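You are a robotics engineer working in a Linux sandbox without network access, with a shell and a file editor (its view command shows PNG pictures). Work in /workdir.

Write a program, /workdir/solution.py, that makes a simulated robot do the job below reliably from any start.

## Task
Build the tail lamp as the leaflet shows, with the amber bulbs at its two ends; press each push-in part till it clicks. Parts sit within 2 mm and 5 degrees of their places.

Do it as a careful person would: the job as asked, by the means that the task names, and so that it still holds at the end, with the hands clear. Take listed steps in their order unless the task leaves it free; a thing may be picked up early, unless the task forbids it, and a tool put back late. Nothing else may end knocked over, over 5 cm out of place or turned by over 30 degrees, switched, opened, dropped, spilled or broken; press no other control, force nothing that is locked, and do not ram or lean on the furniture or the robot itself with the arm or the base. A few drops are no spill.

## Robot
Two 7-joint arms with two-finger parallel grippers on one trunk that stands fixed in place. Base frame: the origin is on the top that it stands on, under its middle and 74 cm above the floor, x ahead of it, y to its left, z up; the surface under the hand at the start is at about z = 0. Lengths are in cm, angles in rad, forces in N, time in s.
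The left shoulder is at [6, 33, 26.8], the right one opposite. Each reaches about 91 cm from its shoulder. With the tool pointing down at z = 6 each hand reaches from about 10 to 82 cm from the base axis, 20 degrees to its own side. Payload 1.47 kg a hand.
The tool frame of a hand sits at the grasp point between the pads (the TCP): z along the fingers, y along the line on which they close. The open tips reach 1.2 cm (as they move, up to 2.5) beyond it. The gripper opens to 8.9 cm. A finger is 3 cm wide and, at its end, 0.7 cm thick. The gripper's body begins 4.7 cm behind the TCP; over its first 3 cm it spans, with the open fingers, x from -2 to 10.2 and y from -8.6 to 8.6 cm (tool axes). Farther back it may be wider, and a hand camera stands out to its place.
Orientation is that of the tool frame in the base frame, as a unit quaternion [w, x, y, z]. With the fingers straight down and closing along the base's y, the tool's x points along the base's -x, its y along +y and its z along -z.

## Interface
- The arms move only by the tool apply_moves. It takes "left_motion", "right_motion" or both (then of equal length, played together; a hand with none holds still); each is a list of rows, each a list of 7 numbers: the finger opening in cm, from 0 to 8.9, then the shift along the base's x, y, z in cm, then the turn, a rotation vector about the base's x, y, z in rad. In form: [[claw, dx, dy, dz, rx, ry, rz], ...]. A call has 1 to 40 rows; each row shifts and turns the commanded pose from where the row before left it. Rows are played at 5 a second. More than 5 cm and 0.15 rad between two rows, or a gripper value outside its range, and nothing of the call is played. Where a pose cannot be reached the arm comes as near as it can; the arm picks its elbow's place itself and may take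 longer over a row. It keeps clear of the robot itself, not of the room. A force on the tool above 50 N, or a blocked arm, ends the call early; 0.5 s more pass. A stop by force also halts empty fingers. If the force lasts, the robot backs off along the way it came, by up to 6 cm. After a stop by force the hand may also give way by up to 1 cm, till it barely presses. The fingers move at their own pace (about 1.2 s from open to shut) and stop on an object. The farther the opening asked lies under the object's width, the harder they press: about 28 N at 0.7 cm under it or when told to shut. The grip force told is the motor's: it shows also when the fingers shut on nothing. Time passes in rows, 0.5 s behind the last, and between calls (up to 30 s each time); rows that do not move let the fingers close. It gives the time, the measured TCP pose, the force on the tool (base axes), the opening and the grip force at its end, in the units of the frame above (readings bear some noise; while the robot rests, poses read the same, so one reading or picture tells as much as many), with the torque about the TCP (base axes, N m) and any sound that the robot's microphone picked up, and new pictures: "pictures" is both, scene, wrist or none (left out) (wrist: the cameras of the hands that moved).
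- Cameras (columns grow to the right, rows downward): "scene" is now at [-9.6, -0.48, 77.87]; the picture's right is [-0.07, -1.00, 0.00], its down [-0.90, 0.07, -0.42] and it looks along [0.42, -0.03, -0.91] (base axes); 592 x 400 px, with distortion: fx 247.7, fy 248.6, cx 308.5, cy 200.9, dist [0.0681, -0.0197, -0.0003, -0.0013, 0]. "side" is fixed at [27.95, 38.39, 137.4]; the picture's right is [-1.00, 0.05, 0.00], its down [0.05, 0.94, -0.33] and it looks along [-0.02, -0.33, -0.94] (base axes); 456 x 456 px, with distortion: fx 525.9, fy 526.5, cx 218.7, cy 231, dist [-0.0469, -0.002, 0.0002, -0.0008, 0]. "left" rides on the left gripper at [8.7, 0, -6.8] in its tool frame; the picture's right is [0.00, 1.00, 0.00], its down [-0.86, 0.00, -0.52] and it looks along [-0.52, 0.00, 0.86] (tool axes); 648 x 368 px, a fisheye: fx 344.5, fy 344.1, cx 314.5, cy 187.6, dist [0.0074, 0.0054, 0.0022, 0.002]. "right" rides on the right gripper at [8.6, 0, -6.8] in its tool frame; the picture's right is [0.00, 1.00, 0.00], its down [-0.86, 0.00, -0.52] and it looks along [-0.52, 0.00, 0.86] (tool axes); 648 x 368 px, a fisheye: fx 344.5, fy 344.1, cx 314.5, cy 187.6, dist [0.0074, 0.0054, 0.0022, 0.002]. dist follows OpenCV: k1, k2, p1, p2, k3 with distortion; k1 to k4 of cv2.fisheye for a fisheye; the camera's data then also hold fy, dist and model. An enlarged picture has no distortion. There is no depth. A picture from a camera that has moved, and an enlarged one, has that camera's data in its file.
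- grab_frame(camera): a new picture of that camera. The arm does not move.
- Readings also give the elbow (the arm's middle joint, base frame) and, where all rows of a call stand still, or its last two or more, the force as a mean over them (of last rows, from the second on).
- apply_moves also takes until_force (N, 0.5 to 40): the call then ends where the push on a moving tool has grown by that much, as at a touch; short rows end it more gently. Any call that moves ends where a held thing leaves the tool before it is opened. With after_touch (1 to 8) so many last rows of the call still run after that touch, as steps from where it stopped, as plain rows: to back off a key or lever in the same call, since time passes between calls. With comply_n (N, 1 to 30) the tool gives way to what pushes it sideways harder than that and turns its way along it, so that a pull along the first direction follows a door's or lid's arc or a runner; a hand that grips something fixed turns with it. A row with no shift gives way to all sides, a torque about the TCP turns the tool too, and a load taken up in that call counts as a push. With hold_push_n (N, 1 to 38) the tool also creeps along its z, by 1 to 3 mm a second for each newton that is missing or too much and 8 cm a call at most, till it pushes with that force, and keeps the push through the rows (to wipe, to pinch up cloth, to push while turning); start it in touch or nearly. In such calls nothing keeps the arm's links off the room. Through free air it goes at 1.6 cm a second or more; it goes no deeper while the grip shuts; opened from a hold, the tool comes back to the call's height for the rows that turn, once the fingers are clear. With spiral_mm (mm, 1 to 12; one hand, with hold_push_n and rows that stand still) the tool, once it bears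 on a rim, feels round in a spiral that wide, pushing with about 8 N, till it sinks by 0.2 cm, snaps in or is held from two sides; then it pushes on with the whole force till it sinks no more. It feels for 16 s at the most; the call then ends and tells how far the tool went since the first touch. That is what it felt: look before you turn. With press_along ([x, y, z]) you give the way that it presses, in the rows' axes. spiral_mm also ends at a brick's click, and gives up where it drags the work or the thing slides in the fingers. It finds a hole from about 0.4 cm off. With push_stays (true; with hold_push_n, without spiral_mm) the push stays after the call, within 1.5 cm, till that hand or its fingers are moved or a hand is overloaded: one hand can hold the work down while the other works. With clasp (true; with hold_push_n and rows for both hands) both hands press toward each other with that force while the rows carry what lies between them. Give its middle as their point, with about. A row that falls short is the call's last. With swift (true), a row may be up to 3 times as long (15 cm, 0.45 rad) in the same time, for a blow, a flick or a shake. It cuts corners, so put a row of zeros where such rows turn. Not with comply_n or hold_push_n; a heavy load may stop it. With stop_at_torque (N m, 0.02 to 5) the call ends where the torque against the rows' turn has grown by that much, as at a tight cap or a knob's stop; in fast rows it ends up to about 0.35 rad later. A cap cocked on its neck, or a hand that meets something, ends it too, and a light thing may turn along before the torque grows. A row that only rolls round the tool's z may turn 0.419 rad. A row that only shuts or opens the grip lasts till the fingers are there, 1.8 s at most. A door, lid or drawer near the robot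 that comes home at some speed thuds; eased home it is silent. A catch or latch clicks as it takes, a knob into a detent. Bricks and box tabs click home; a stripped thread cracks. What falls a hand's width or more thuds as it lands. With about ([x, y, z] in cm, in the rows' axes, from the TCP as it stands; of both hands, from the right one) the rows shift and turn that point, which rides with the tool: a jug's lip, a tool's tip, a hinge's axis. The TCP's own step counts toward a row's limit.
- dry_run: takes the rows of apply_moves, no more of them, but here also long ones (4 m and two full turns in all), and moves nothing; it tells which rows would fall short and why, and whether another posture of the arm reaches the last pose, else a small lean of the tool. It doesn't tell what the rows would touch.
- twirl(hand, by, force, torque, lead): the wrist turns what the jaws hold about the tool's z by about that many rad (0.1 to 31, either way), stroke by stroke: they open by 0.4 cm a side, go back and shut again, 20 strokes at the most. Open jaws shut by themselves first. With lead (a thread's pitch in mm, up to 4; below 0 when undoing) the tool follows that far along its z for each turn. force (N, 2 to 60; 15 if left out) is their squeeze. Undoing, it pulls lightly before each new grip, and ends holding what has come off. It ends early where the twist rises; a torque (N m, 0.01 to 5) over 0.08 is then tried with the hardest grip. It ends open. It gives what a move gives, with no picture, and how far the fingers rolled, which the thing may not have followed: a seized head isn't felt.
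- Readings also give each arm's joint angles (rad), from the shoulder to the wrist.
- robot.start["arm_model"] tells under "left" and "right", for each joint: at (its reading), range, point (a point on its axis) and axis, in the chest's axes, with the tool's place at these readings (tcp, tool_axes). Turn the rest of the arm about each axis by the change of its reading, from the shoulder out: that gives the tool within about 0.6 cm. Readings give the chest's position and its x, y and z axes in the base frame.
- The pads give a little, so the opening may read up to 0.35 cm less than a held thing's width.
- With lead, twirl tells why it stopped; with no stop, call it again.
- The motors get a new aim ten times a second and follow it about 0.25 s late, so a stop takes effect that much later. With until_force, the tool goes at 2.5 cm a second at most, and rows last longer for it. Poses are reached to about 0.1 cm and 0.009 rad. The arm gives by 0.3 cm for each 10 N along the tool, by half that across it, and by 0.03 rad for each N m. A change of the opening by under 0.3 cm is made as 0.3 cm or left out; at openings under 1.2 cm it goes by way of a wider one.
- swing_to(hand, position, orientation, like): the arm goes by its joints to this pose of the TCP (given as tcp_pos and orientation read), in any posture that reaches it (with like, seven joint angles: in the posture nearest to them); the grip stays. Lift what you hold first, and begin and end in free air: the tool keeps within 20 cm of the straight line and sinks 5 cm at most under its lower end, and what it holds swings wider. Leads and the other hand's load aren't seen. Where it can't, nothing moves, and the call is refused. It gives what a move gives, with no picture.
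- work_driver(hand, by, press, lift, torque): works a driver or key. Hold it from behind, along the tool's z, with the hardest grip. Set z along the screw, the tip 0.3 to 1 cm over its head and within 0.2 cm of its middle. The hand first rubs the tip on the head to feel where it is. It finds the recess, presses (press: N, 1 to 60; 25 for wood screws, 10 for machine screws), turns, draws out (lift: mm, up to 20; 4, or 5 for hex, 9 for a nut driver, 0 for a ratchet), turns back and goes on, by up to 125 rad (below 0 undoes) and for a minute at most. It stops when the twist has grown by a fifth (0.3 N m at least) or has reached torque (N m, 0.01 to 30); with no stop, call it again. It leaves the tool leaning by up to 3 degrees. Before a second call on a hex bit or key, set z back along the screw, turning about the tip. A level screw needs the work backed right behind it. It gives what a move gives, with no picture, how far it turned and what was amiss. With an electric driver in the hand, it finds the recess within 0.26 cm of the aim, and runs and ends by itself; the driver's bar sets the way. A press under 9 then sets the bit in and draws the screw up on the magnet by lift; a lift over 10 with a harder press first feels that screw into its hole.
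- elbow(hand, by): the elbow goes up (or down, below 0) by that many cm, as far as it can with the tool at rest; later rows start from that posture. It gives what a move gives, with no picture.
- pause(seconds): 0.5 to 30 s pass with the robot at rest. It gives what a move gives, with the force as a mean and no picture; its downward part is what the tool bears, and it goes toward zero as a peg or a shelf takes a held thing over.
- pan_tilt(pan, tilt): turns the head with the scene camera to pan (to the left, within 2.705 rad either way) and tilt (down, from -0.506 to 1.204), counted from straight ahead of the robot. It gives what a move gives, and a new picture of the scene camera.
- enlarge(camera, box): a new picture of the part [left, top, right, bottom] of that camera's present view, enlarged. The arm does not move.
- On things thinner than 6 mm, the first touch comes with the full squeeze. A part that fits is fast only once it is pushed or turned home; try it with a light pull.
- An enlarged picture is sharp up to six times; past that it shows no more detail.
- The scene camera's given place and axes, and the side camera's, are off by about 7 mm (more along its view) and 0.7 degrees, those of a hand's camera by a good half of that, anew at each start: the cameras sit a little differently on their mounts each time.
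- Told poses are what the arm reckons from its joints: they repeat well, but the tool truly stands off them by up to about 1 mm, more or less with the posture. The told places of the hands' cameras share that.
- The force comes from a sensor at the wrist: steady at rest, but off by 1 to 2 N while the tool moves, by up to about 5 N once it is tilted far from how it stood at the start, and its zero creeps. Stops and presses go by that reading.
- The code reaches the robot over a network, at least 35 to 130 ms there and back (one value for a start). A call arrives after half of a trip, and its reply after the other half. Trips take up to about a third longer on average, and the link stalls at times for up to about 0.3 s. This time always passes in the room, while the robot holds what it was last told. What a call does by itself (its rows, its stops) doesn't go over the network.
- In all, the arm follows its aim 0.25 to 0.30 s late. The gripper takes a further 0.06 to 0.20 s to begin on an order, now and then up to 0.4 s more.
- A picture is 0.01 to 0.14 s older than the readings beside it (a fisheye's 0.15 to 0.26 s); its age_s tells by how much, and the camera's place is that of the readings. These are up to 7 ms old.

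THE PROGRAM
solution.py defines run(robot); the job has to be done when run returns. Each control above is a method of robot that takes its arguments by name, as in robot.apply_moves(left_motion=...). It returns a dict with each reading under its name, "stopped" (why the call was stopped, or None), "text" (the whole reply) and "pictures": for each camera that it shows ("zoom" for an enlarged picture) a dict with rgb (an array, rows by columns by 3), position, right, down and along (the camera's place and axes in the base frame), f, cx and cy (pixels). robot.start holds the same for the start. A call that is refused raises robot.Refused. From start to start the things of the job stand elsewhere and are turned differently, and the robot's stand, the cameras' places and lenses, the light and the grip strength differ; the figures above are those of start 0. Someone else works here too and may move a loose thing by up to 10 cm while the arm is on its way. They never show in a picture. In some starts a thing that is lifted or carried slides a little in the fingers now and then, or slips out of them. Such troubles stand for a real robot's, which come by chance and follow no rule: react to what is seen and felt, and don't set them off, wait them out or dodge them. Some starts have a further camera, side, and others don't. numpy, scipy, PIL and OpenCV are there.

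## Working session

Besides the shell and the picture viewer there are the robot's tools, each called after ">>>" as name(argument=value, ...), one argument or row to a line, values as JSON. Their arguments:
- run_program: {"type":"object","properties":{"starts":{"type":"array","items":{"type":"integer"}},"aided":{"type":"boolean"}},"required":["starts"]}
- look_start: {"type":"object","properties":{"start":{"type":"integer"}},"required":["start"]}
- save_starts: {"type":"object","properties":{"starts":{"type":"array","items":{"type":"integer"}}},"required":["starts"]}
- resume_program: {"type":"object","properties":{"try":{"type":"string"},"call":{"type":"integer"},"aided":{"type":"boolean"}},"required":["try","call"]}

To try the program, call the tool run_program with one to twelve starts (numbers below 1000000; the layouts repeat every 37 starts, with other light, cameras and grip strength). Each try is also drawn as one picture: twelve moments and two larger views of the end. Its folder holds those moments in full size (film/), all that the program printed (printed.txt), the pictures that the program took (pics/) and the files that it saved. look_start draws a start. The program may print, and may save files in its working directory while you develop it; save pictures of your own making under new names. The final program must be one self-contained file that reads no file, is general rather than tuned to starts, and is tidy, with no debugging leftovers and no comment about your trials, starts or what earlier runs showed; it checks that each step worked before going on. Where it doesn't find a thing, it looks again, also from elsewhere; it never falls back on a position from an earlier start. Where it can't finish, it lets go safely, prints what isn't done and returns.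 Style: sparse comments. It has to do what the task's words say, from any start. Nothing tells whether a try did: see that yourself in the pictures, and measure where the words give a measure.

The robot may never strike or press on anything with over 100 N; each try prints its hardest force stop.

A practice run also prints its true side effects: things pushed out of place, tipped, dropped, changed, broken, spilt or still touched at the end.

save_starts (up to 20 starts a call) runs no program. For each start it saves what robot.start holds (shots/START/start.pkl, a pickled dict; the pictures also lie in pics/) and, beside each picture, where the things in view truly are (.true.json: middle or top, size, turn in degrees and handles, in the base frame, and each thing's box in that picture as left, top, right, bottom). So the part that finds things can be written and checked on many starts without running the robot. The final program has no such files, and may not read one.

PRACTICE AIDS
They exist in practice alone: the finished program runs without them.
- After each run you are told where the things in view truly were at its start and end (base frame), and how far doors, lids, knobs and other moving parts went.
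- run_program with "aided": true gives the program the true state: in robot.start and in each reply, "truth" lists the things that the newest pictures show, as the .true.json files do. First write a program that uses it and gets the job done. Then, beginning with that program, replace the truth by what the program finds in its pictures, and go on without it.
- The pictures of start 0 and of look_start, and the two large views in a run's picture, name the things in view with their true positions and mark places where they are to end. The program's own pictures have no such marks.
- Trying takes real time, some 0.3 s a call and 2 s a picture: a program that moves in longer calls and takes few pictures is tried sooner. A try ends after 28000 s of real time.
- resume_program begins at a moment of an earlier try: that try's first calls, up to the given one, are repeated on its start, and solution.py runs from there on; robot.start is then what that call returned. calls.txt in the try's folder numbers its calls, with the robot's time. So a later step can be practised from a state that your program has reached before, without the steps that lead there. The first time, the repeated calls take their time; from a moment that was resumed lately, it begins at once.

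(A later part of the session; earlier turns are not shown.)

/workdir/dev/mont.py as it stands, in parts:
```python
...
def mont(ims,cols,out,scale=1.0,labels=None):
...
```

```bash
cd /workdir; ls; wc -l src/* dev/*.py; ls runs
```

```text
dev
pics
runs
shots
solution.py
src
start0
truthsum.py
  152 src/a_geom.py
   92 src/b_kin.py
  140 src/e_arm.py
   64 dev/cal1.py
   51 dev/cal2.py
   15 dev/e1.py
   18 dev/e2.py
   18 dev/e3.py
   32 dev/e4.py
   97 dev/explib.py
   18 dev/kin0.py
   18 dev/mont.py
    8 dev/t.py
   63 dev/vb.py
   16 dev/walls.py
  802 total
002_start1
003_start0
004_start9
005_start9
006_start2
006_start4
006_start9
007_start0
007_start1
007_start3
```

```bash
cd /workdir; cat src/a_geom.py src/b_kin.py src/e_arm.py
```

```text
"""Builds the tail lamp: finds every part by fitting its shape to the pictures, then fits them in the leaflet's order."""
import cv2
import numpy as np
from scipy.spatial import ConvexHull
from scipy.spatial.transform import Rotation

X, Y, Z = np.eye(3)
TAU = 2 * np.pi


# ---------------------------------------------------------------- geometry (cm, rad; poses are 4 x 4)

def turn(vector):
    return cv2.Rodrigues(np.asarray(vector, float))[0]


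def rotvec(R):
    return Rotation.from_matrix(R).as_rotvec()


def pose(position=(0, 0, 0), R=None):
    T = np.eye(4)
    T[:3, 3] = position
    if R is not None:
        T[:3, :3] = R
    return T


def inv(T):
    return pose(-T[:3, :3].T @ T[:3, 3], T[:3, :3].T)


def move(T, points):
    return np.asarray(points, float) @ T[:3, :3].T + T[:3, 3]


def shifted(T, by):
    return pose(T[:3, 3] + by, T[:3, :3])


def nudged(T, step):
    return T @ pose(step[:3], turn(step[3:]))


def difference(A, B):
    D = inv(A) @ B
    return np.r_[D[:3, 3], rotvec(D[:3, :3])]


def norm(v):
    return np.linalg.norm(v, axis=-1)


def unit(v):
    return v / np.maximum(norm(v), 1e-9)[..., None]


def wrap(angle, period=TAU):
    return (angle + period / 2) % period - period / 2


def heading(T):
    return np.arctan2(T[1, 0], T[0, 0])


def tilt(T):
    return np.arccos(np.clip(T[2, 2], -1, 1))


def ring(r, z, x=0.0, y=0.0, n=48):
    a = np.arange(n) * TAU / n
    return np.c_[x + r * np.cos(a), y + r * np.sin(a), np.full(n, z)]


def lathe(*profile, x=0.0, y=0.0, n=48):
    return np.vstack([ring(r, z, x, y, n) for r, z in profile])


def oblong(hx, hy, z, x=0.0, y=0.0, r=0.0):
    a = np.linspace(0, TAU / 4, 6 if r else 1)
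    corners = [np.c_[sx * (hx - r) + r * np.cos(a + k * TAU / 4), sy * (hy - r) + r * np.sin(a + k * TAU / 4)]
               for k, (sx, sy) in enumerate(((1, 1), (-1, 1), (-1, -1), (1, -1)))]
    flat = np.vstack(corners) + (x, y)
    return np.c_[flat, np.full(len(flat), z)]


def block(hx, hy, z0, z1, x=0.0, y=0.0, r=0.0):
    return np.vstack([oblong(hx, hy, z0, x, y, r), oblong(hx, hy, z1, x, y, r)])


def along(corners, step, closed=True):
    """Evenly spaced points on a polyline, with the line's direction at each."""
    line = np.vstack([corners, corners[:1]]) if closed else np.asarray(corners, float)
    legs = np.diff(line, axis=0)
    ends = np.r_[0, np.cumsum(norm(legs))]
    n = max(2, int(ends[-1] / step))
    at = (np.arange(n) + 0.5) * ends[-1] / n
    k = np.searchsorted(ends, at) - 1
    ways = unit(legs[k])
    return line[k] + ways * (at - ends[k])[:, None], ways


class Solid:
    """A convex piece of a shape."""

    def __init__(self, corners, drawn=True):
        hull = ConvexHull(corners)
        self.corners, self.drawn = corners[hull.vertices], drawn
        self.planes = np.unique(hull.equations.round(5), axis=0)
        self.middle = self.corners.mean(0)
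        self.radius = norm(self.corners - self.middle).max()

    def silhouette(self, eye):
        ahead = unit(self.middle - eye)
        side = unit(np.cross(ahead, (0.13, 0.27, 0.95) if abs(ahead[2]) < 0.8 else X))
        seen = (self.corners - eye) @ np.c_[side, np.cross(ahead, side), ahead]
        flat = (1000 * seen[:, :2] / np.maximum(seen[:, 2:], 0.1)).astype(np.float32)
        return self.corners[cv2.convexHull(flat, returnPoints=False)[:, 0]]

    def hides(self, eye, points, margin=-0.015):
        rays = points - eye
        out = norm(np.cross(unit(rays), self.middle - eye)) < self.radius + abs(margin)
        if out.any():
            room = margin - self.planes[:, :3] @ eye - self.planes[:, 3]
            rate = rays[out] @ self.planes[:, :3].T
            t = room / np.where(np.abs(rate) < 1e-9, 1e-9, rate)
            first = np.where(rate < -1e-9, t, 0).max(1)
            out[out] = first < np.minimum(np.where(rate > -1e-9, t, 1).min(1), 1)
        return out

    def depth(self, points):
        return -(points @ self.planes[:, :3].T + self.planes[:, 3]).max(1)


class Shape:
    """Convex solids, whose silhouettes show as edges, and further closed curves that do."""

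    def __init__(self, solids, curves=(), hidden=()):
        self.solids = [Solid(s) for s in solids] + [Solid(s, False) for s in hidden]
        self.curves = list(curves)
        self.corners = np.vstack([s.corners for s in self.solids])
        self.middle = (self.corners.min(0) + self.corners.max(0)) / 2
        self.radius = norm(self.corners - self.middle).max()

    def hides(self, eye, points, margin=-0.015):
        return np.any([s.hides(eye, points, margin) for s in self.solids], axis=0)

    def edges(self, eye, step):
        lines = [along(s.silhouette(eye), step) for s in self.solids if s.drawn] + [along(c, step) for c in self.curves]
        points, ways = (np.vstack(x) for x in zip(*lines))
        seen = ~self.hides(eye, points)
        return points[seen], ways[seen]


# ---------------------------------------------------------------- the arms and the room

SHOULDER = {"left": np.array([6, 33, 26.8]), "right": np.array([6, -33, 26.8])}
SIGNS = {"left": np.array([-1, 1, -1, 1, -1, 1, -1.0]), "right": np.ones(7)}
UPPER, FORE, WRIST, HAND = np.array([[5.25, 0, 29.3], [-7.75, 0, 34.25], [-7.6, 0, 9.7], [0, 0, 14.98]])
LOWEST = np.array([-3.054, -2.024, -3.054, -0.052, -3.054, -1.658, -3.054])
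HIGHEST = np.array([3.054, 2.059, 3.054, 3.159, 3.054, 3.106, 3.054])
FLANGE = np.diag([-1.0, -1, 1])
DOWN = np.diag([-1.0, 1, -1])
CAMERA = pose((8.66, 0, -6.78), turn(Y * -0.544) @ turn(Z * TAU / 4))
OPEN = 8.9
# Balls that cover an arm: link, place on it, radius toward the room, radius toward the robot.
BALLS = np.array([
    (0, 0, 0, 10, 10.5, 5), (0, 0, 0, 20, 10, 5), (0, 5.25, 0, 29.3, 12, 8),
    (1, -7.75, 0, 8, 11, 7), (1, -7.75, 0, 17, 7.5, 5), (1, -7.75, 0, 26, 8, 5),
    (2, 0, 0, 0, 9, 6), (2, -7.6, 0, 0, 7, 5), (2, -7.6, 0, 7, 4.5, 4.2),
    (3, 0, 0, -13, 4.5, 4.2), (3, 0, 2.2, -8.5, 3.8, 3.6), (3, 0, -2.2, -8.5, 3.8, 3.6),
    (3, 0, 6, -4.5, 2.6, 2.2), (3, 0, -6, -4.5, 2.6, 2.2), (3, 9.3, 0, -7.8, 2.6, 2.4), (3, 6, 0, -13, 2.5, 2.5)])
LINK = BALLS[:, 0].astype(int)


def spin(axis, angles):
    c, s = np.cos(angles), np.sin(angles)
    R = np.zeros(np.shape(angles) + (3, 3))
    i, j = (axis + 1) % 3, (axis + 2) % 3
    R[..., axis, axis], R[..., i, i], R[..., j, j], R[..., j, i], R[..., i, j] = 1, c, c, s, -s
    return R


def links(side, q):
    """Origins and axes of the upper arm, forearm, wrist and tool for each row of joint angles."""
    q = np.atleast_2d(q) * SIGNS[side]
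    upper = spin(2, q[:, 0]) @ spin(1, q[:, 1]) @ spin(2, q[:, 2])
    fore = upper @ spin(1, q[:, 3])
    wrist = fore @ spin(2, q[:, 4]) @ spin(1, q[:, 5])
    tool = wrist @ spin(2, q[:, 6]) @ FLANGE
    steps = np.stack([0 * upper[:, 0] + SHOULDER[side], upper @ UPPER, fore @ FORE, wrist @ WRIST + tool @ HAND], 1)
    return steps.cumsum(1), np.stack([upper, fore, wrist, tool], 1)


def balls(side, q):
    origins, axes = links(side, q)
    return origins[:, LINK] + np.einsum("nbij,bj->nbi", axes[:, LINK], BALLS[:, 1:4])


def postures(side, T, n=120):
    """All joint angles that put the tool at T, one family for each angle of the last joint."""
    q7 = np.linspace(-2.95, 2.95, n)
    wrist = T[:3, :3] @ FLANGE @ spin(2, -q7)
    reach = T[:3, 3] - T[:3, :3] @ HAND - wrist @ WRIST - SHOULDER[side]
    bend = ((reach ** 2).sum(1) - UPPER @ UPPER - FORE @ FORE) / (2 * norm(UPPER) * norm(FORE))
    q4 = np.arccos(np.clip(bend, -1, 1)) + np.arctan2(UPPER[0], UPPER[2]) - np.arctan2(FORE[0], FORE[2])
    in_fore, in_wrist = spin(1, -q4) @ UPPER + FORE, np.einsum("nji,nj->ni", wrist, reach)
    sine = -in_wrist[:, 1] / np.minimum(in_fore[:, 0], -1e-6)
    valid = (np.abs(bend) < 1) & (np.abs(sine) < 1)
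    found = []
    for q5 in (np.arcsin(np.clip(sine, -1, 1)), wrap(np.pi - np.arcsin(np.clip(sine, -1, 1)))):
        q6 = wrap(np.arctan2(in_fore[:, 0] * np.cos(q5), in_fore[:, 2]) - np.arctan2(in_wrist[:, 0], in_wrist[:, 2]))
        R = wrist @ spin(1, -q6) @ spin(2, -q5) @ spin(1, -q4)
        for s in (1, -1):
            shoulder = (np.arctan2(s * R[:, 1, 2], s * R[:, 0, 2]), s * np.arccos(np.clip(R[:, 2, 2], -1, 1)),
                        np.arctan2(s * R[:, 2, 1], -s * R[:, 2, 0]))
            found.append(np.stack([*shoulder, q4, q5, q6, q7], 1)[valid])
    q = np.vstack(found) * SIGNS[side]
    return q[((q > LOWEST + 0.06) & (q < HIGHEST - 0.06)).all(1)]


class Room:
    """What the arms must keep off: the table, two walls, the leaflet and the robot's own columns."""

    def __init__(self):
        self.right, self.back, self.left = -52.0, 66.0, 54.0
        self.leaflet = (49.0, -30.0, 40.0)

    def gap(self, points, radius):
        x, y, z = np.moveaxis(points, -1, 0)
        foot, y0, y1 = self.leaflet
        outside = np.stack([(foot - x) * 0.857 + z * 0.515, y0 - y, y - y1, z - 26])
        leaflet = np.where(outside.max(0) > 0, norm(np.moveaxis(np.maximum(outside, 0), 0, -1)), outside.max(0))
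        shelf = np.maximum(self.left + 5 - y, z - 16)
        return np.min([y - self.right, self.back - x, leaflet, shelf, z], axis=0) - radius

    @staticmethod
    def gap_to_robot(points, radius, side=None):
        x, y, z = np.moveaxis(points, -1, 0)
        gaps = [np.hypot(x + np.maximum(z - 30, 0) * 0.18, y) - np.where(z < 3, 6.5, np.where(z > 62, 9, 3.5))]
        for name, (sx, sy, sz) in SHOULDER.items():
            wide = np.where(z < 2.5, 6.6, 5.2 if name == side else np.where(z < 18, 5.2, 10))
            gaps.append(np.hypot(np.hypot(x - sx, y - sy), np.maximum(z - sz, 0)) - wide)
        return np.min(gaps, axis=0) - radius


# ---------------------------------------------------------------- moving

class Trouble(Exception):
    """A step did not go as planned; it may be tried again."""


class Arm:
    def __init__(self, cell, side):
        self.cell, self.side = cell, side
        self.claw = OPEN
        self.mount = np.eye(4)
        self.offset = np.zeros(3)
        self.level = 0.0
        self.sign = 1 if side == "left" else -1

    def read(self, name):
        return np.array(self.cell.state[f"{self.side}_{name}"], float)

    @property
    def joints(self):
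        return self.read("joint angles")

    @property
    def width(self):
        return float(self.read("gripper_width"))

    @property
    def tool(self):
        w, x, y, z = self.read("orientation")
        return pose(self.read("tcp_pos") + self.offset, Rotation.from_quat([x, y, z, w]).as_matrix())

    @property
    def other(self):
        return next(arm for arm in self.cell.arms.values() if arm is not self)

    def clearance(self, q, floor=0.0):
        """Least gap of each posture to the room, to the robot, and to what stands lower than floor."""
        room, places = self.cell.room, balls(self.side, q)
        gaps = np.minimum(room.gap(places, BALLS[:, 4]), places[..., 2] - BALLS[:, 5] - floor)
        far = LINK >= 2
        gaps[:, far] = np.minimum(gaps[:, far], room.gap_to_robot(places[:, far], BALLS[far, 5], self.side))
        gaps[:, ~far] = np.minimum(gaps[:, ~far], np.hypot(places[:, ~far, 0] + 4, places[:, ~far, 1]) - 14)
        others = balls(self.other.side, self.other.joints)[0]
        apart = norm(places[:, :, None] - others) - BALLS[:, 5, None] - BALLS[:, 5] - 3
        origins, axes = links(self.side, q)
        tips = origins[:, 3, None] + np.einsum("nij,kj->nki", axes[:, 3], [(0, 4, 1.5), (0, -4, 1.5), (0, 0, 3)])
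        tip_gaps = np.minimum(room.gap(tips, 2.0), tips[..., 2] - floor - 2).min(1) if floor else 9
        return np.minimum(np.minimum(gaps.min(1), apart.min((1, 2))), tip_gaps)

    def strain(self, q):
        """How awkward each posture is: near a joint's end, elbow low, wrist twisted, or near something."""
        ends = np.maximum(0.3 - np.minimum(q - LOWEST, HIGHEST - q), 0).sum(1)
        elbow = links(self.side, q)[0][:, 1, 2]
        twisted = np.maximum(np.abs(q[:, [0, 2, 4]]) - 1.0, 0).sum(1)
        gap = self.clearance(q)
        return 8 * ends + 0.15 * np.maximum(45 - elbow, 0) + twisted + 0.5 * np.maximum(3 - gap, 0) + 99 * (gap < 0)

    def posture(self, *poses):
        """The best posture at the first pose from which the arm can slide on through the others, and its cost."""
        q = postures(self.side, poses[0])
        if not len(q):
            return None, np.inf
        cost, before = self.strain(q), q
        for T in poses[1:]:
            after = postures(self.side, T)
            if not len(after):
                return None, np.inf
            steps = norm((before[:, None] - after) * (0.5, 1, 0.5, 1, 1, 1, 1))
            nearest = steps.argmin(1)
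            cost = np.maximum(cost, self.strain(after)[nearest]) + 8 * np.maximum(steps.min(1) - 0.35, 0)
            before = after[nearest]
        best = (cost + 0.35 * norm((q - self.joints) * (1, 1, 1, 1, 1, 1, 0.3))).argmin()
        return (q[best], cost[best]) if cost[best] < 50 else (None, np.inf)

    def passable(self, a, b, floor):
        t = np.linspace(0, 1, int(8 + 7 * np.abs(b - a).max()))[:, None]
        q = a + (b - a) * t
        gaps, tcp = self.clearance(q, floor), links(self.side, q)[0][:, 3]
        straight = tcp[0] + (tcp[-1] - tcp[0]) * t
        return (gaps.min() > min(0.3, gaps[0] - 0.2, gaps[-1] - 0.2) and norm(tcp - straight).max() < 16
                and tcp[:, 2].min() > min(tcp[0, 2], tcp[-1, 2]) - 3.5)

    def route(self, goal, floor):
        start = self.joints
        if self.passable(start, goal, floor):
            return [goal]
        for spread in np.linspace(0.15, 0.7, 8):
            for legs in (2, 3, 4):
                stops = start + (goal - start) * np.arange(1, legs)[:, None] / legs
                tries = np.clip(stops + self.cell.random.normal(0, spread, (40, 1, 7)), LOWEST + 0.1, HIGHEST - 0.1)
                gaps = self.clearance(tries.reshape(-1, 7), floor).reshape(40, -1).min(1)
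                for k in np.argsort(-gaps)[:min(6, (gaps > 1).sum())]:
                    path = [start, *tries[k], goal]
                    if all(self.passable(a, b, floor) for a, b in zip(path, path[1:])):
                        return path[1:]
        raise Trouble("no free way for the arm")

    def swing(self, T, q=None, floor=8.0):
        q = self.posture(T)[0] if q is None else q
        if q is None:
            raise Trouble("a pose is out of reach")
        for stop in self.route(q, floor):
            origins, axes = links(self.side, stop)
            x, y, z, w = Rotation.from_matrix(axes[0, 3]).as_quat().tolist()
            self.cell.call("swing_to", hand=self.side, position=(origins[0, 3] - self.offset).tolist(),
                           orientation=[w, x, y, z], like=stop.tolist())
            if self.cell.state["stopped"]:
                raise Trouble(f"the arm stopped: {self.cell.state['stopped']}")

    def rows(self, rows, **options):
        rows = [[float(self.claw), *map(float, row)] for row in rows]
        return self.cell.call("apply_moves", **{f"{self.side}_motion": rows}, **options)

    def steps(self, T, step=2.0):
        now = self.tool
        whole = np.r_[T[:3, 3] - now[:3, 3], rotvec(T[:3, :3] @ now[:3, :3].T)]
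        n = int(np.clip(np.ceil(max(norm(whole[:3]) / step, norm(whole[3:]) / 0.12)), 1, 36))
        return [whole / n] * n

    def slide(self, T, step=2.0, **options):
        return self.rows(self.steps(T, step) + [np.zeros(6)], **options)

    def grip(self, opening):
        self.claw = float(np.clip(opening, 0, OPEN))
        self.rows([np.zeros(6)] * 2)

    def rise(self, height=15.0):
        now = self.tool
        if now[2, 3] < height - 0.5:
            self.slide(shifted(now, Z * (height - now[2, 3])), 3.0)

    def park(self):
        place = (33, 31 if self.side == "left" else -28, 30)
        if norm(self.tool[:3, 3] - place) > 2:
            self.rise()
            aims = [pose(place, turn(Z * yaw) @ DOWN) for yaw in (0, TAU / 4, -TAU / 4, TAU / 2)]
            choices = [(T, *self.posture(T)) for T in aims]
            self.swing(*min(choices, key=lambda c: c[2] + (0 if c[1] is None else 0.3 * abs(c[1][6] - self.joints[6])))[:2])
```

```bash
cd /workdir; cat dev/vb.py dev/e4.py dev/cal2.py dev/mont.py
```

```text
# offline measuring helpers
exec(open('/workdir/src/a_geom.py').read())
import pickle,sys
sys.path.insert(0,'/workdir/dev')
from mont import mont
from scipy.optimize import least_squares
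np.set_printoptions(precision=3,suppress=True,linewidth=170)
class V:
    def __init__(s,l,mount=np.eye(4)):
        p=l['pic'];s.tag=l['tag'];s.hand=l['cam'];s.rgb=p['rgb'];s.f=p['f'];s.c=np.array([p['cx'],p['cy']])
        U,_,W=np.linalg.svd(np.c_[p['right'],p['down'],p['along']]);s.told=pose(p['position'],U@W);s.pose=s.told@mount;s.state=l['state']
        s.img=cv2.GaussianBlur(s.rgb.astype(np.float32),(0,0),0.8)
    def proj(s,P,T=None):
        c=move(inv(s.pose if T is None else T),P);return s.f*c[...,:2]/c[...,2:]+s.c
    def ray(s,uv): return s.pose[:3,:3]@np.r_[(np.array(uv)-s.c)/s.f,1]
    def rect(s,T,xs,ys):
        A,B=np.meshgrid(xs,ys);uv=s.proj(move(T,np.stack([A,B,0*A],-1))).astype(np.float32)
        return cv2.remap(s.rgb,uv[...,0],uv[...,1],cv2.INTER_CUBIC)
def seek(v,uv,n,R):
    t=np.arange(-R-1,R+1.01,.5);tg=np.c_[-n[:,1],n[:,0]];prof=0
    for k in(-1.5,0,1.5):
        g=(uv[:,None]+n[:,None]*t[None,:,None]+k*tg[:,None]).astype(np.float32)
        prof=prof+cv2.remap(v.img,g[...,0],g[...,1],1,borderMode=cv2.BORDER_REPLICATE)/3
    d=norm(prof[:,2:]-prof[:,:-2]);t=t[1:-1]
    pk=(d[:,1:-1]>=d[:,2:])&(d[:,1:-1]>d[:,:-2])
    sc=pk*np.sqrt(d[:,1:-1])*np.exp(-.5*(t[1:-1]/(R*.6))**2);i=sc.argmax(1)+1;r=np.arange(len(d))
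    a,b,c=d[r,i-1],d[r,i],d[r,i+1];off=t[i]+.25*(a-c)/np.minimum(a-2*b+c,-1e-6)
    inside=((uv>R+2)&(uv<np.array(v.rgb.shape[1::-1])-R-3)).all(1)
    return off,b*(sc.max(1)>0)*inside
def draw(v,P,col=(255,0,255),im=None):
    im=v.rgb.copy() if im is None else im
    for u in v.proj(P):
        if abs(u).max()<5000: cv2.circle(im,tuple((u*8).round().astype(int)),5,col,-1,cv2.LINE_AA,3)
    return im
def logs(run): return pickle.load(open(f'/workdir/runs/{run}/log.pkl','rb'))
from scipy.spatial import cKDTree
def outline2d(v,shape,T,step,cam=None):
    cam=v.pose if cam is None else cam
    P,W=shape.edges(move(inv(T),cam[:3,3]),step);u=v.proj(move(T,P),cam);t=unit(v.proj(move(T,P+.01*W),cam)-u)
    return u,np.c_[-t[:,1],t[:,0]],move(T,P)
def shapefit(scene,x0,sig,radii=(5,4,3,2,2),step=.15,mask=None,quiet=False):
    """scene(x)->list of (view,shape,T,campose). fits x"""
    x=np.array(x0,float);x0=x.copy();sig=np.array(sig,float)
    for R in radii:
        S=scene(x);obs=[]
        for v,sh,T,cam in S:
            u,n,P=outline2d(v,sh,T,step,cam);off,w=seek(v,u,n,R)
            if mask: w=w*mask(v,sh,P)
            k=w>4;obs.append((u[k],n[k],off[k],np.minimum(w[k]/20,1)))
        def disp(S2):
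            o=[]
            for (v,sh,T,cam),(u,n,_,_),old in zip(S2,obs,S):
                if len(u)==0 or (sh is old[1] and (T==old[2]).all() and (cam is None or (cam==old[3]).all())): o.append(np.zeros(len(u)));continue
                u2,n2,_=outline2d(v,sh,T,step,cam);d,i=cKDTree(u2).query(u);o.append(((u2[i]-u)*n2[i]).sum(1)*np.sign((n2[i]*n).sum(1))*(abs((n2[i]*n).sum(1))>.97)*(d<1.5))
            return np.concatenate(o)
        J=np.stack([disp(scene(x+e*min(.002,s/20)))/min(.002,s/20) for e,s in zip(np.eye(len(x)),sig)],1)
        off=np.concatenate([o[2] for o in obs]);w0=np.concatenate([o[3] for o in obs]);d=np.zeros(len(x))
        for k in range(6):
            w=w0/(1+((off-J@d)/(R/(2+k)))**2)**2
            Hs=J.T@(J*w[:,None])+np.diag(1/sig**2);d=np.linalg.solve(Hs,J.T@(w*off)+(x0-x)/sig**2)
        x+=d
    if not quiet: print('n',len(off),'med',np.median(abs(off-J@d)))
    return x,np.sqrt(np.diag(np.linalg.inv(Hs)))*.5
import pickle,sys
class Cell:
    def __init__(s,robot):
        s.robot=robot;s.state=robot.start;s.room=Room();s.random=np.random.default_rng(0);s.arms={k:Arm(s,k) for k in('left','right')};s.log=[];s.n=0
    def call(s,name,**k):
        s.state={**s.state,**getattr(s.robot,name)(**k)};return s.state
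    def snap(s,cam,tag,box):
        p=s.call('enlarge',camera=cam,box=[float(b) for b in box])['pictures']['zoom'];s.n+=1
        s.log.append(dict(tag=tag,cam=cam,n=s.n,pic={k:v for k,v in p.items() if k!='rgb'},state={k:v for k,v in s.state.items() if k not in('pictures','arm_model','text')}))
def run(robot):
    c=Cell(robot);H=np.array(robot.start['truth'][0]['centre']);sys.stdout=open('out.txt','w');c.room.leaflet=(52,-25,35)
    WIDE=[130.5,0,498.5,368]
    try:
        c.snap('scene','start',[0,0,592,400])
        for a in sorted(c.arms.values(),key=lambda a:-a.sign*a.tool[1,3]): a.park()
        p=robot.start['pictures']['scene'];f=p['f']
        v=np.array([34,0,0])-p['position'];u=np.array([p['cx']+f*(v@p['right'])/(v@p['along']),p['cy']+f*(v@p['down'])/(v@p['along'])])
        c.snap('scene','mid',[*(u-f*np.array([.5,.338])),*(u+f*np.array([.5,.338]))])
        for h,a in c.arms.items():
            for i,yaw in enumerate((0,2.0,-2.0)):
                R=turn(Z*yaw*a.sign)@DOWN;T=pose([H[0],H[1],20]-R@X*3,R)
                try: a.swing(T);c.call('pause',seconds=.5);c.snap(h,f'C{h[0]}{i}',WIDE)
                except (Trouble,robot.Refused) as e: print(h,'C',i,e)
            for i,yaw in enumerate((-2.356,2.356,.785,-.785)):
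                R=turn(Z*yaw*a.sign)@DOWN
                for back in(10,7,4):
                    T=pose([34,29*a.sign,28]+R@X*back,R)
                    if a.posture(T)[0] is not None: break
                try: a.swing(T);c.call('pause',seconds=.5);c.snap(h,f'S{h[0]}{i}',WIDE);print(h,i,back,a.joints)
                except (Trouble,robot.Refused) as e: print(h,'S',i,e)
            a.park()
    finally: pickle.dump(c.log,open('log.pkl','wb'));sys.stdout.flush()
exec(open('/workdir/dev/vb.py').read())
import functools
sets=pickle.load(open('/workdir/dev/cal1.pkl','rb'))
CAM=pose([8.66,0,-6.78],np.array([[0,1,0],[-.8556,0,-.5176],[-.5176,0,.8556]]).T)
G=dict(a=2.767,b=9.36,zs=3.8,rs=1.12,ch=.1,chz=.15,ss=-5.33,zq=3.6,rq=.76,hu=5.83,zl=2.72,rh=.43,tu=14.4,zt=2.32,rt=.71,ry=5.53,zr=3.22,hr=1.71,sl=.74,sw=.27,
 ql=.48,qw=.19,bu=.6,bl=.36,bw=.14,zp=1.0,px=16,py=7.8,bv=.15,tx=16,ty=1.5,lx=8.24,ly=7.23,zrim=3.32,mx=6.14,my=3.21,rw=.25,ex=3.22,sx=2.41,sy=1.6,zsr=3.34,zf=2.72,zw=2.04)
def housing(g):
    globals().update({'_'+k:v for k,v in g.items()})
    S=[];C=[]
    for x in(-_b,-_a,_a,_b): S.append(lathe((_rs,_zf),(_rs,_zs-_chz),(_rs-_ch,_zs),x=x,n=24));C+=[oblong(_sl,_sw,_zs,x)]
    S+=[lathe((_rq,_zf),(_rq,_zq-_chz),(_rq-_ch,_zq),y=_ss,n=24),block(_hr,_hr,_zw,_zr,0,_ry)];C+=[oblong(_ql,_qw,_zq,0,_ss),oblong(_hr,_hr,_zr,0,_ry)]
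    for s in(-1,1):
        C+=[ring(_rh,_zl,s*_hu,_ss,24),ring(_rt,_zt,s*_tu,0,24),oblong(_bw,_bl,_zr,s*_bu,_ry),oblong(_ex-_rw,_my-_rw,_zrim,s*_b)]
    C+=[oblong(_mx-_rw,_my-_rw,_zrim),oblong(_sx,_sy,_zsr,0,_ss),oblong(_sx-_rw,_sy-_rw,_zsr,0,_ss)]
    S+=[np.vstack([block(_px,_py,_bv,_zp-_bv),block(_px-_bv,_py-_bv,0,_zp)]),block(_tx,_ty,_zp,_zt),block(_lx,(_ly-3)/2,_zp,_zl,0,-(_ly+3)/2)]
    return Shape(S,C,[block(_b+_ex,_my,_zp,_zf),block(_hr,_hr+.5,_zp,_zw,0,_ry-.5),block(_b+_ex,.12,_zf,_zrim,0,_my-.12),block(_b+_ex,.12,_zf,_zrim,0,.12-_my)])
F=dict(tip=1.2,pw=1.5,pt=.2,ps=.1,ww=1.6,wt=.7,r=.5,gap=4.445)
def fingers(f):
    S=[]
    for s in(-1,1):
        for y0,y1,hw,tip,r in((0,f['pt'],f['pw'],f['tip']-f['ps'],f['r']-.1),(f['pt'],f['wt'],f['ww'],f['tip'],f['r'])):
            b=block(hw,1.9,s*(f['gap']+y0),s*(f['gap']+y1),0,tip-1.9,r);S.append(b[:,[0,2,1]])
    return Shape(S)
names=list(G);fn=list(F);n=len(names);m=len(fn)
hs=functools.lru_cache(4)(lambda t:housing(dict(zip(names,t))));fs=functools.lru_cache(4)(lambda t:fingers(dict(zip(fn,t))))
VS=[];x0=list(G.values())+list(F.values());sig=[.001 if k=='zs' else .15 for k in names]+[.15]*m
for i,st in enumerate(sets):
    x=st['x'];H=nudged(st['H'],[x[6],x[7],0,0,0,x[8]]);k0=len(x0)
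    m0=x[:6].copy();m0[:3]+=-.15*np.array([0,-.5176,.8556])*-1*0
    x0+=[*m0,0,0,.15,0];sig+=[.4]*3+[.007]*3+[.2,.2,.15,.01]
    vs=[V(l) for l in logs(f'006_start{st["s"]}') if l['tag'].startswith('C'+st['h'])]
    if i==0: vs+=[V(l) for l in logs('004_start9') if l['tag'][0]=='H' and 'z' in l['tag']]
    for j,v in enumerate(vs):
        VS.append((v,H,k0,len(x0),j==0));x0+=list(-x[9+3*j:12+3*j]) if j<6 else [0,0,0];sig+=[.04 if j<6 else .08]*3
def scene(x):
    o=[]
    for v,H,k,j,fin in VS:
        cam=nudged(v.told,x[k:k+6]);o.append((v,hs(tuple(x[:n])),nudged(H,[*x[k+6:k+9],0,0,x[k+9]]),shifted(cam,x[j:j+3])))
        if fin: o.append((v,fs(tuple(x[n:n+m])),v.told@inv(CAM),cam))
    return o
def mask(v,sh,P):
    u=v.proj(P)
    return np.ones(len(P)) if len(sh.solids)==4 else ~((u[:,1]>400)&(abs(u[:,0]-324)>150))
x,e=shapefit(scene,x0,sig,(6,4,3,2),.3,mask)
print(' '.join(f'{k}={v:.2f}' for k,v,s in zip(names+fn,x,e)))
for k in sorted({a[2] for a in VS}): print(x[k:k+10],'|',np.array([x[a[3]:a[3]+3] for a in VS if a[2]==k]).std(0))
pickle.dump({(st['s'],st['h']):x[k:k+10] for st,k in zip(sets,sorted({a[2] for a in VS}))},open('/workdir/dev/cal2.pkl','wb'))
ims=[]
for v,sh,T,cam in scene(x):
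    v.pose=cam;ims.append(draw(v,outline2d(v,sh,T,.25)[2],im=(255*(v.rgb/255.)**.7).astype(np.uint8)))
mont([ims[i] for i in(1,11)],2,'/workdir/pics/m.png',1.15)
import sys,pickle,cv2,numpy as np
def mont(ims,cols,out,scale=1.0,labels=None):
    h=max(i.shape[0] for i in ims);w=max(i.shape[1] for i in ims)
    rows=(len(ims)+cols-1)//cols
    g=np.zeros((rows*h,cols*w,3),np.uint8)
    for k,i in enumerate(ims):
        if i.ndim==2: i=np.dstack([i]*3)
        y,x=k//cols*h,k%cols*w
        g[y:y+i.shape[0],x:x+i.shape[1]]=i
        if labels: cv2.putText(g,str(labels[k]),(x+3,y+14),0,.5,(255,255,0),1)
    if scale!=1: g=cv2.resize(g,None,fx=scale,fy=scale,interpolation=cv2.INTER_AREA if scale<1 else cv2.INTER_CUBIC)
    cv2.imwrite(out,g[...,::-1])
if __name__=='__main__':
    import re
    L=pickle.load(open(sys.argv[1]+'/log.pkl','rb'))
    L=[l for l in L if re.fullmatch(sys.argv[2],l['tag'])]
    gm=float(sys.argv[5]) if len(sys.argv)>5 else 1
    mont([(255*(l['pic']['rgb']/255.)**gm).astype(np.uint8) for l in L],int(sys.argv[3]),'/workdir/pics/m.png',float(sys.argv[4]) if len(sys.argv)>4 else 1,[l['tag'] for l in L])
```

```bash
cd /workdir; ls runs/007_start0 runs/007_start0/pics; cat runs/007_start0/out.txt; python3 -c "
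import cv2,glob,sys
sys.path.insert(0,'dev')
from mont import mont
fs=sorted(glob.glob('runs/007_start0/pics/*_zoom.png'))
print(len(fs))
ims=[cv2.imread(f)[...,::-1] for f in fs]
mont(ims[5:9]+ims[12:16],4,'pics/m.png',0.75)
"
```

```text
runs/007_start0:
calls.txt
film
film.png
log.pkl
out.txt
pics
printed.txt
solution.py

runs/007_start0/pics:
000_left.json
000_left.png
000_right.json
000_right.png
000_scene.json
000_scene.png
000_side.json
000_side.png
001_zoom.json
001_zoom.png
004_zoom.json
004_zoom.png
008_zoom.json
008_zoom.png
012_zoom.json
012_zoom.png
016_zoom.json
016_zoom.png
019_zoom.json
019_zoom.png
023_zoom.json
023_zoom.png
026_zoom.json
026_zoom.png
030_zoom.json
030_zoom.png
035_zoom.json
035_zoom.png
039_zoom.json
039_zoom.png
042_zoom.json
042_zoom.png
046_zoom.json
046_zoom.png
049_zoom.json
049_zoom.png
053_zoom.json
053_zoom.png
057_zoom.json
057_zoom.png
left 0 10 [ 0.126 -0.433 -0.18   2.302 -0.079  1.269  0.773]
left 1 10 [ 0.333 -0.374 -0.023  2.262 -0.012  1.253 -0.468]
left 2 10 [ 0.412 -0.871  0.054  2.58   0.04   1.429 -1.915]
left 3 10 [-0.052 -0.972 -0.063  2.621 -0.049  1.492  2.272]
right 0 10 [-0.545 -0.468  0.38   2.304  0.176  1.279  0.534]
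right 1 10 [-0.358 -0.454  0.559  2.257  0.241  1.283 -0.702]
right 2 10 [-0.042 -0.942  0.354  2.566  0.284  1.487 -2.211]
right 3 10 [-0.459 -0.998  0.201  2.616  0.168  1.513  1.997]
16
```

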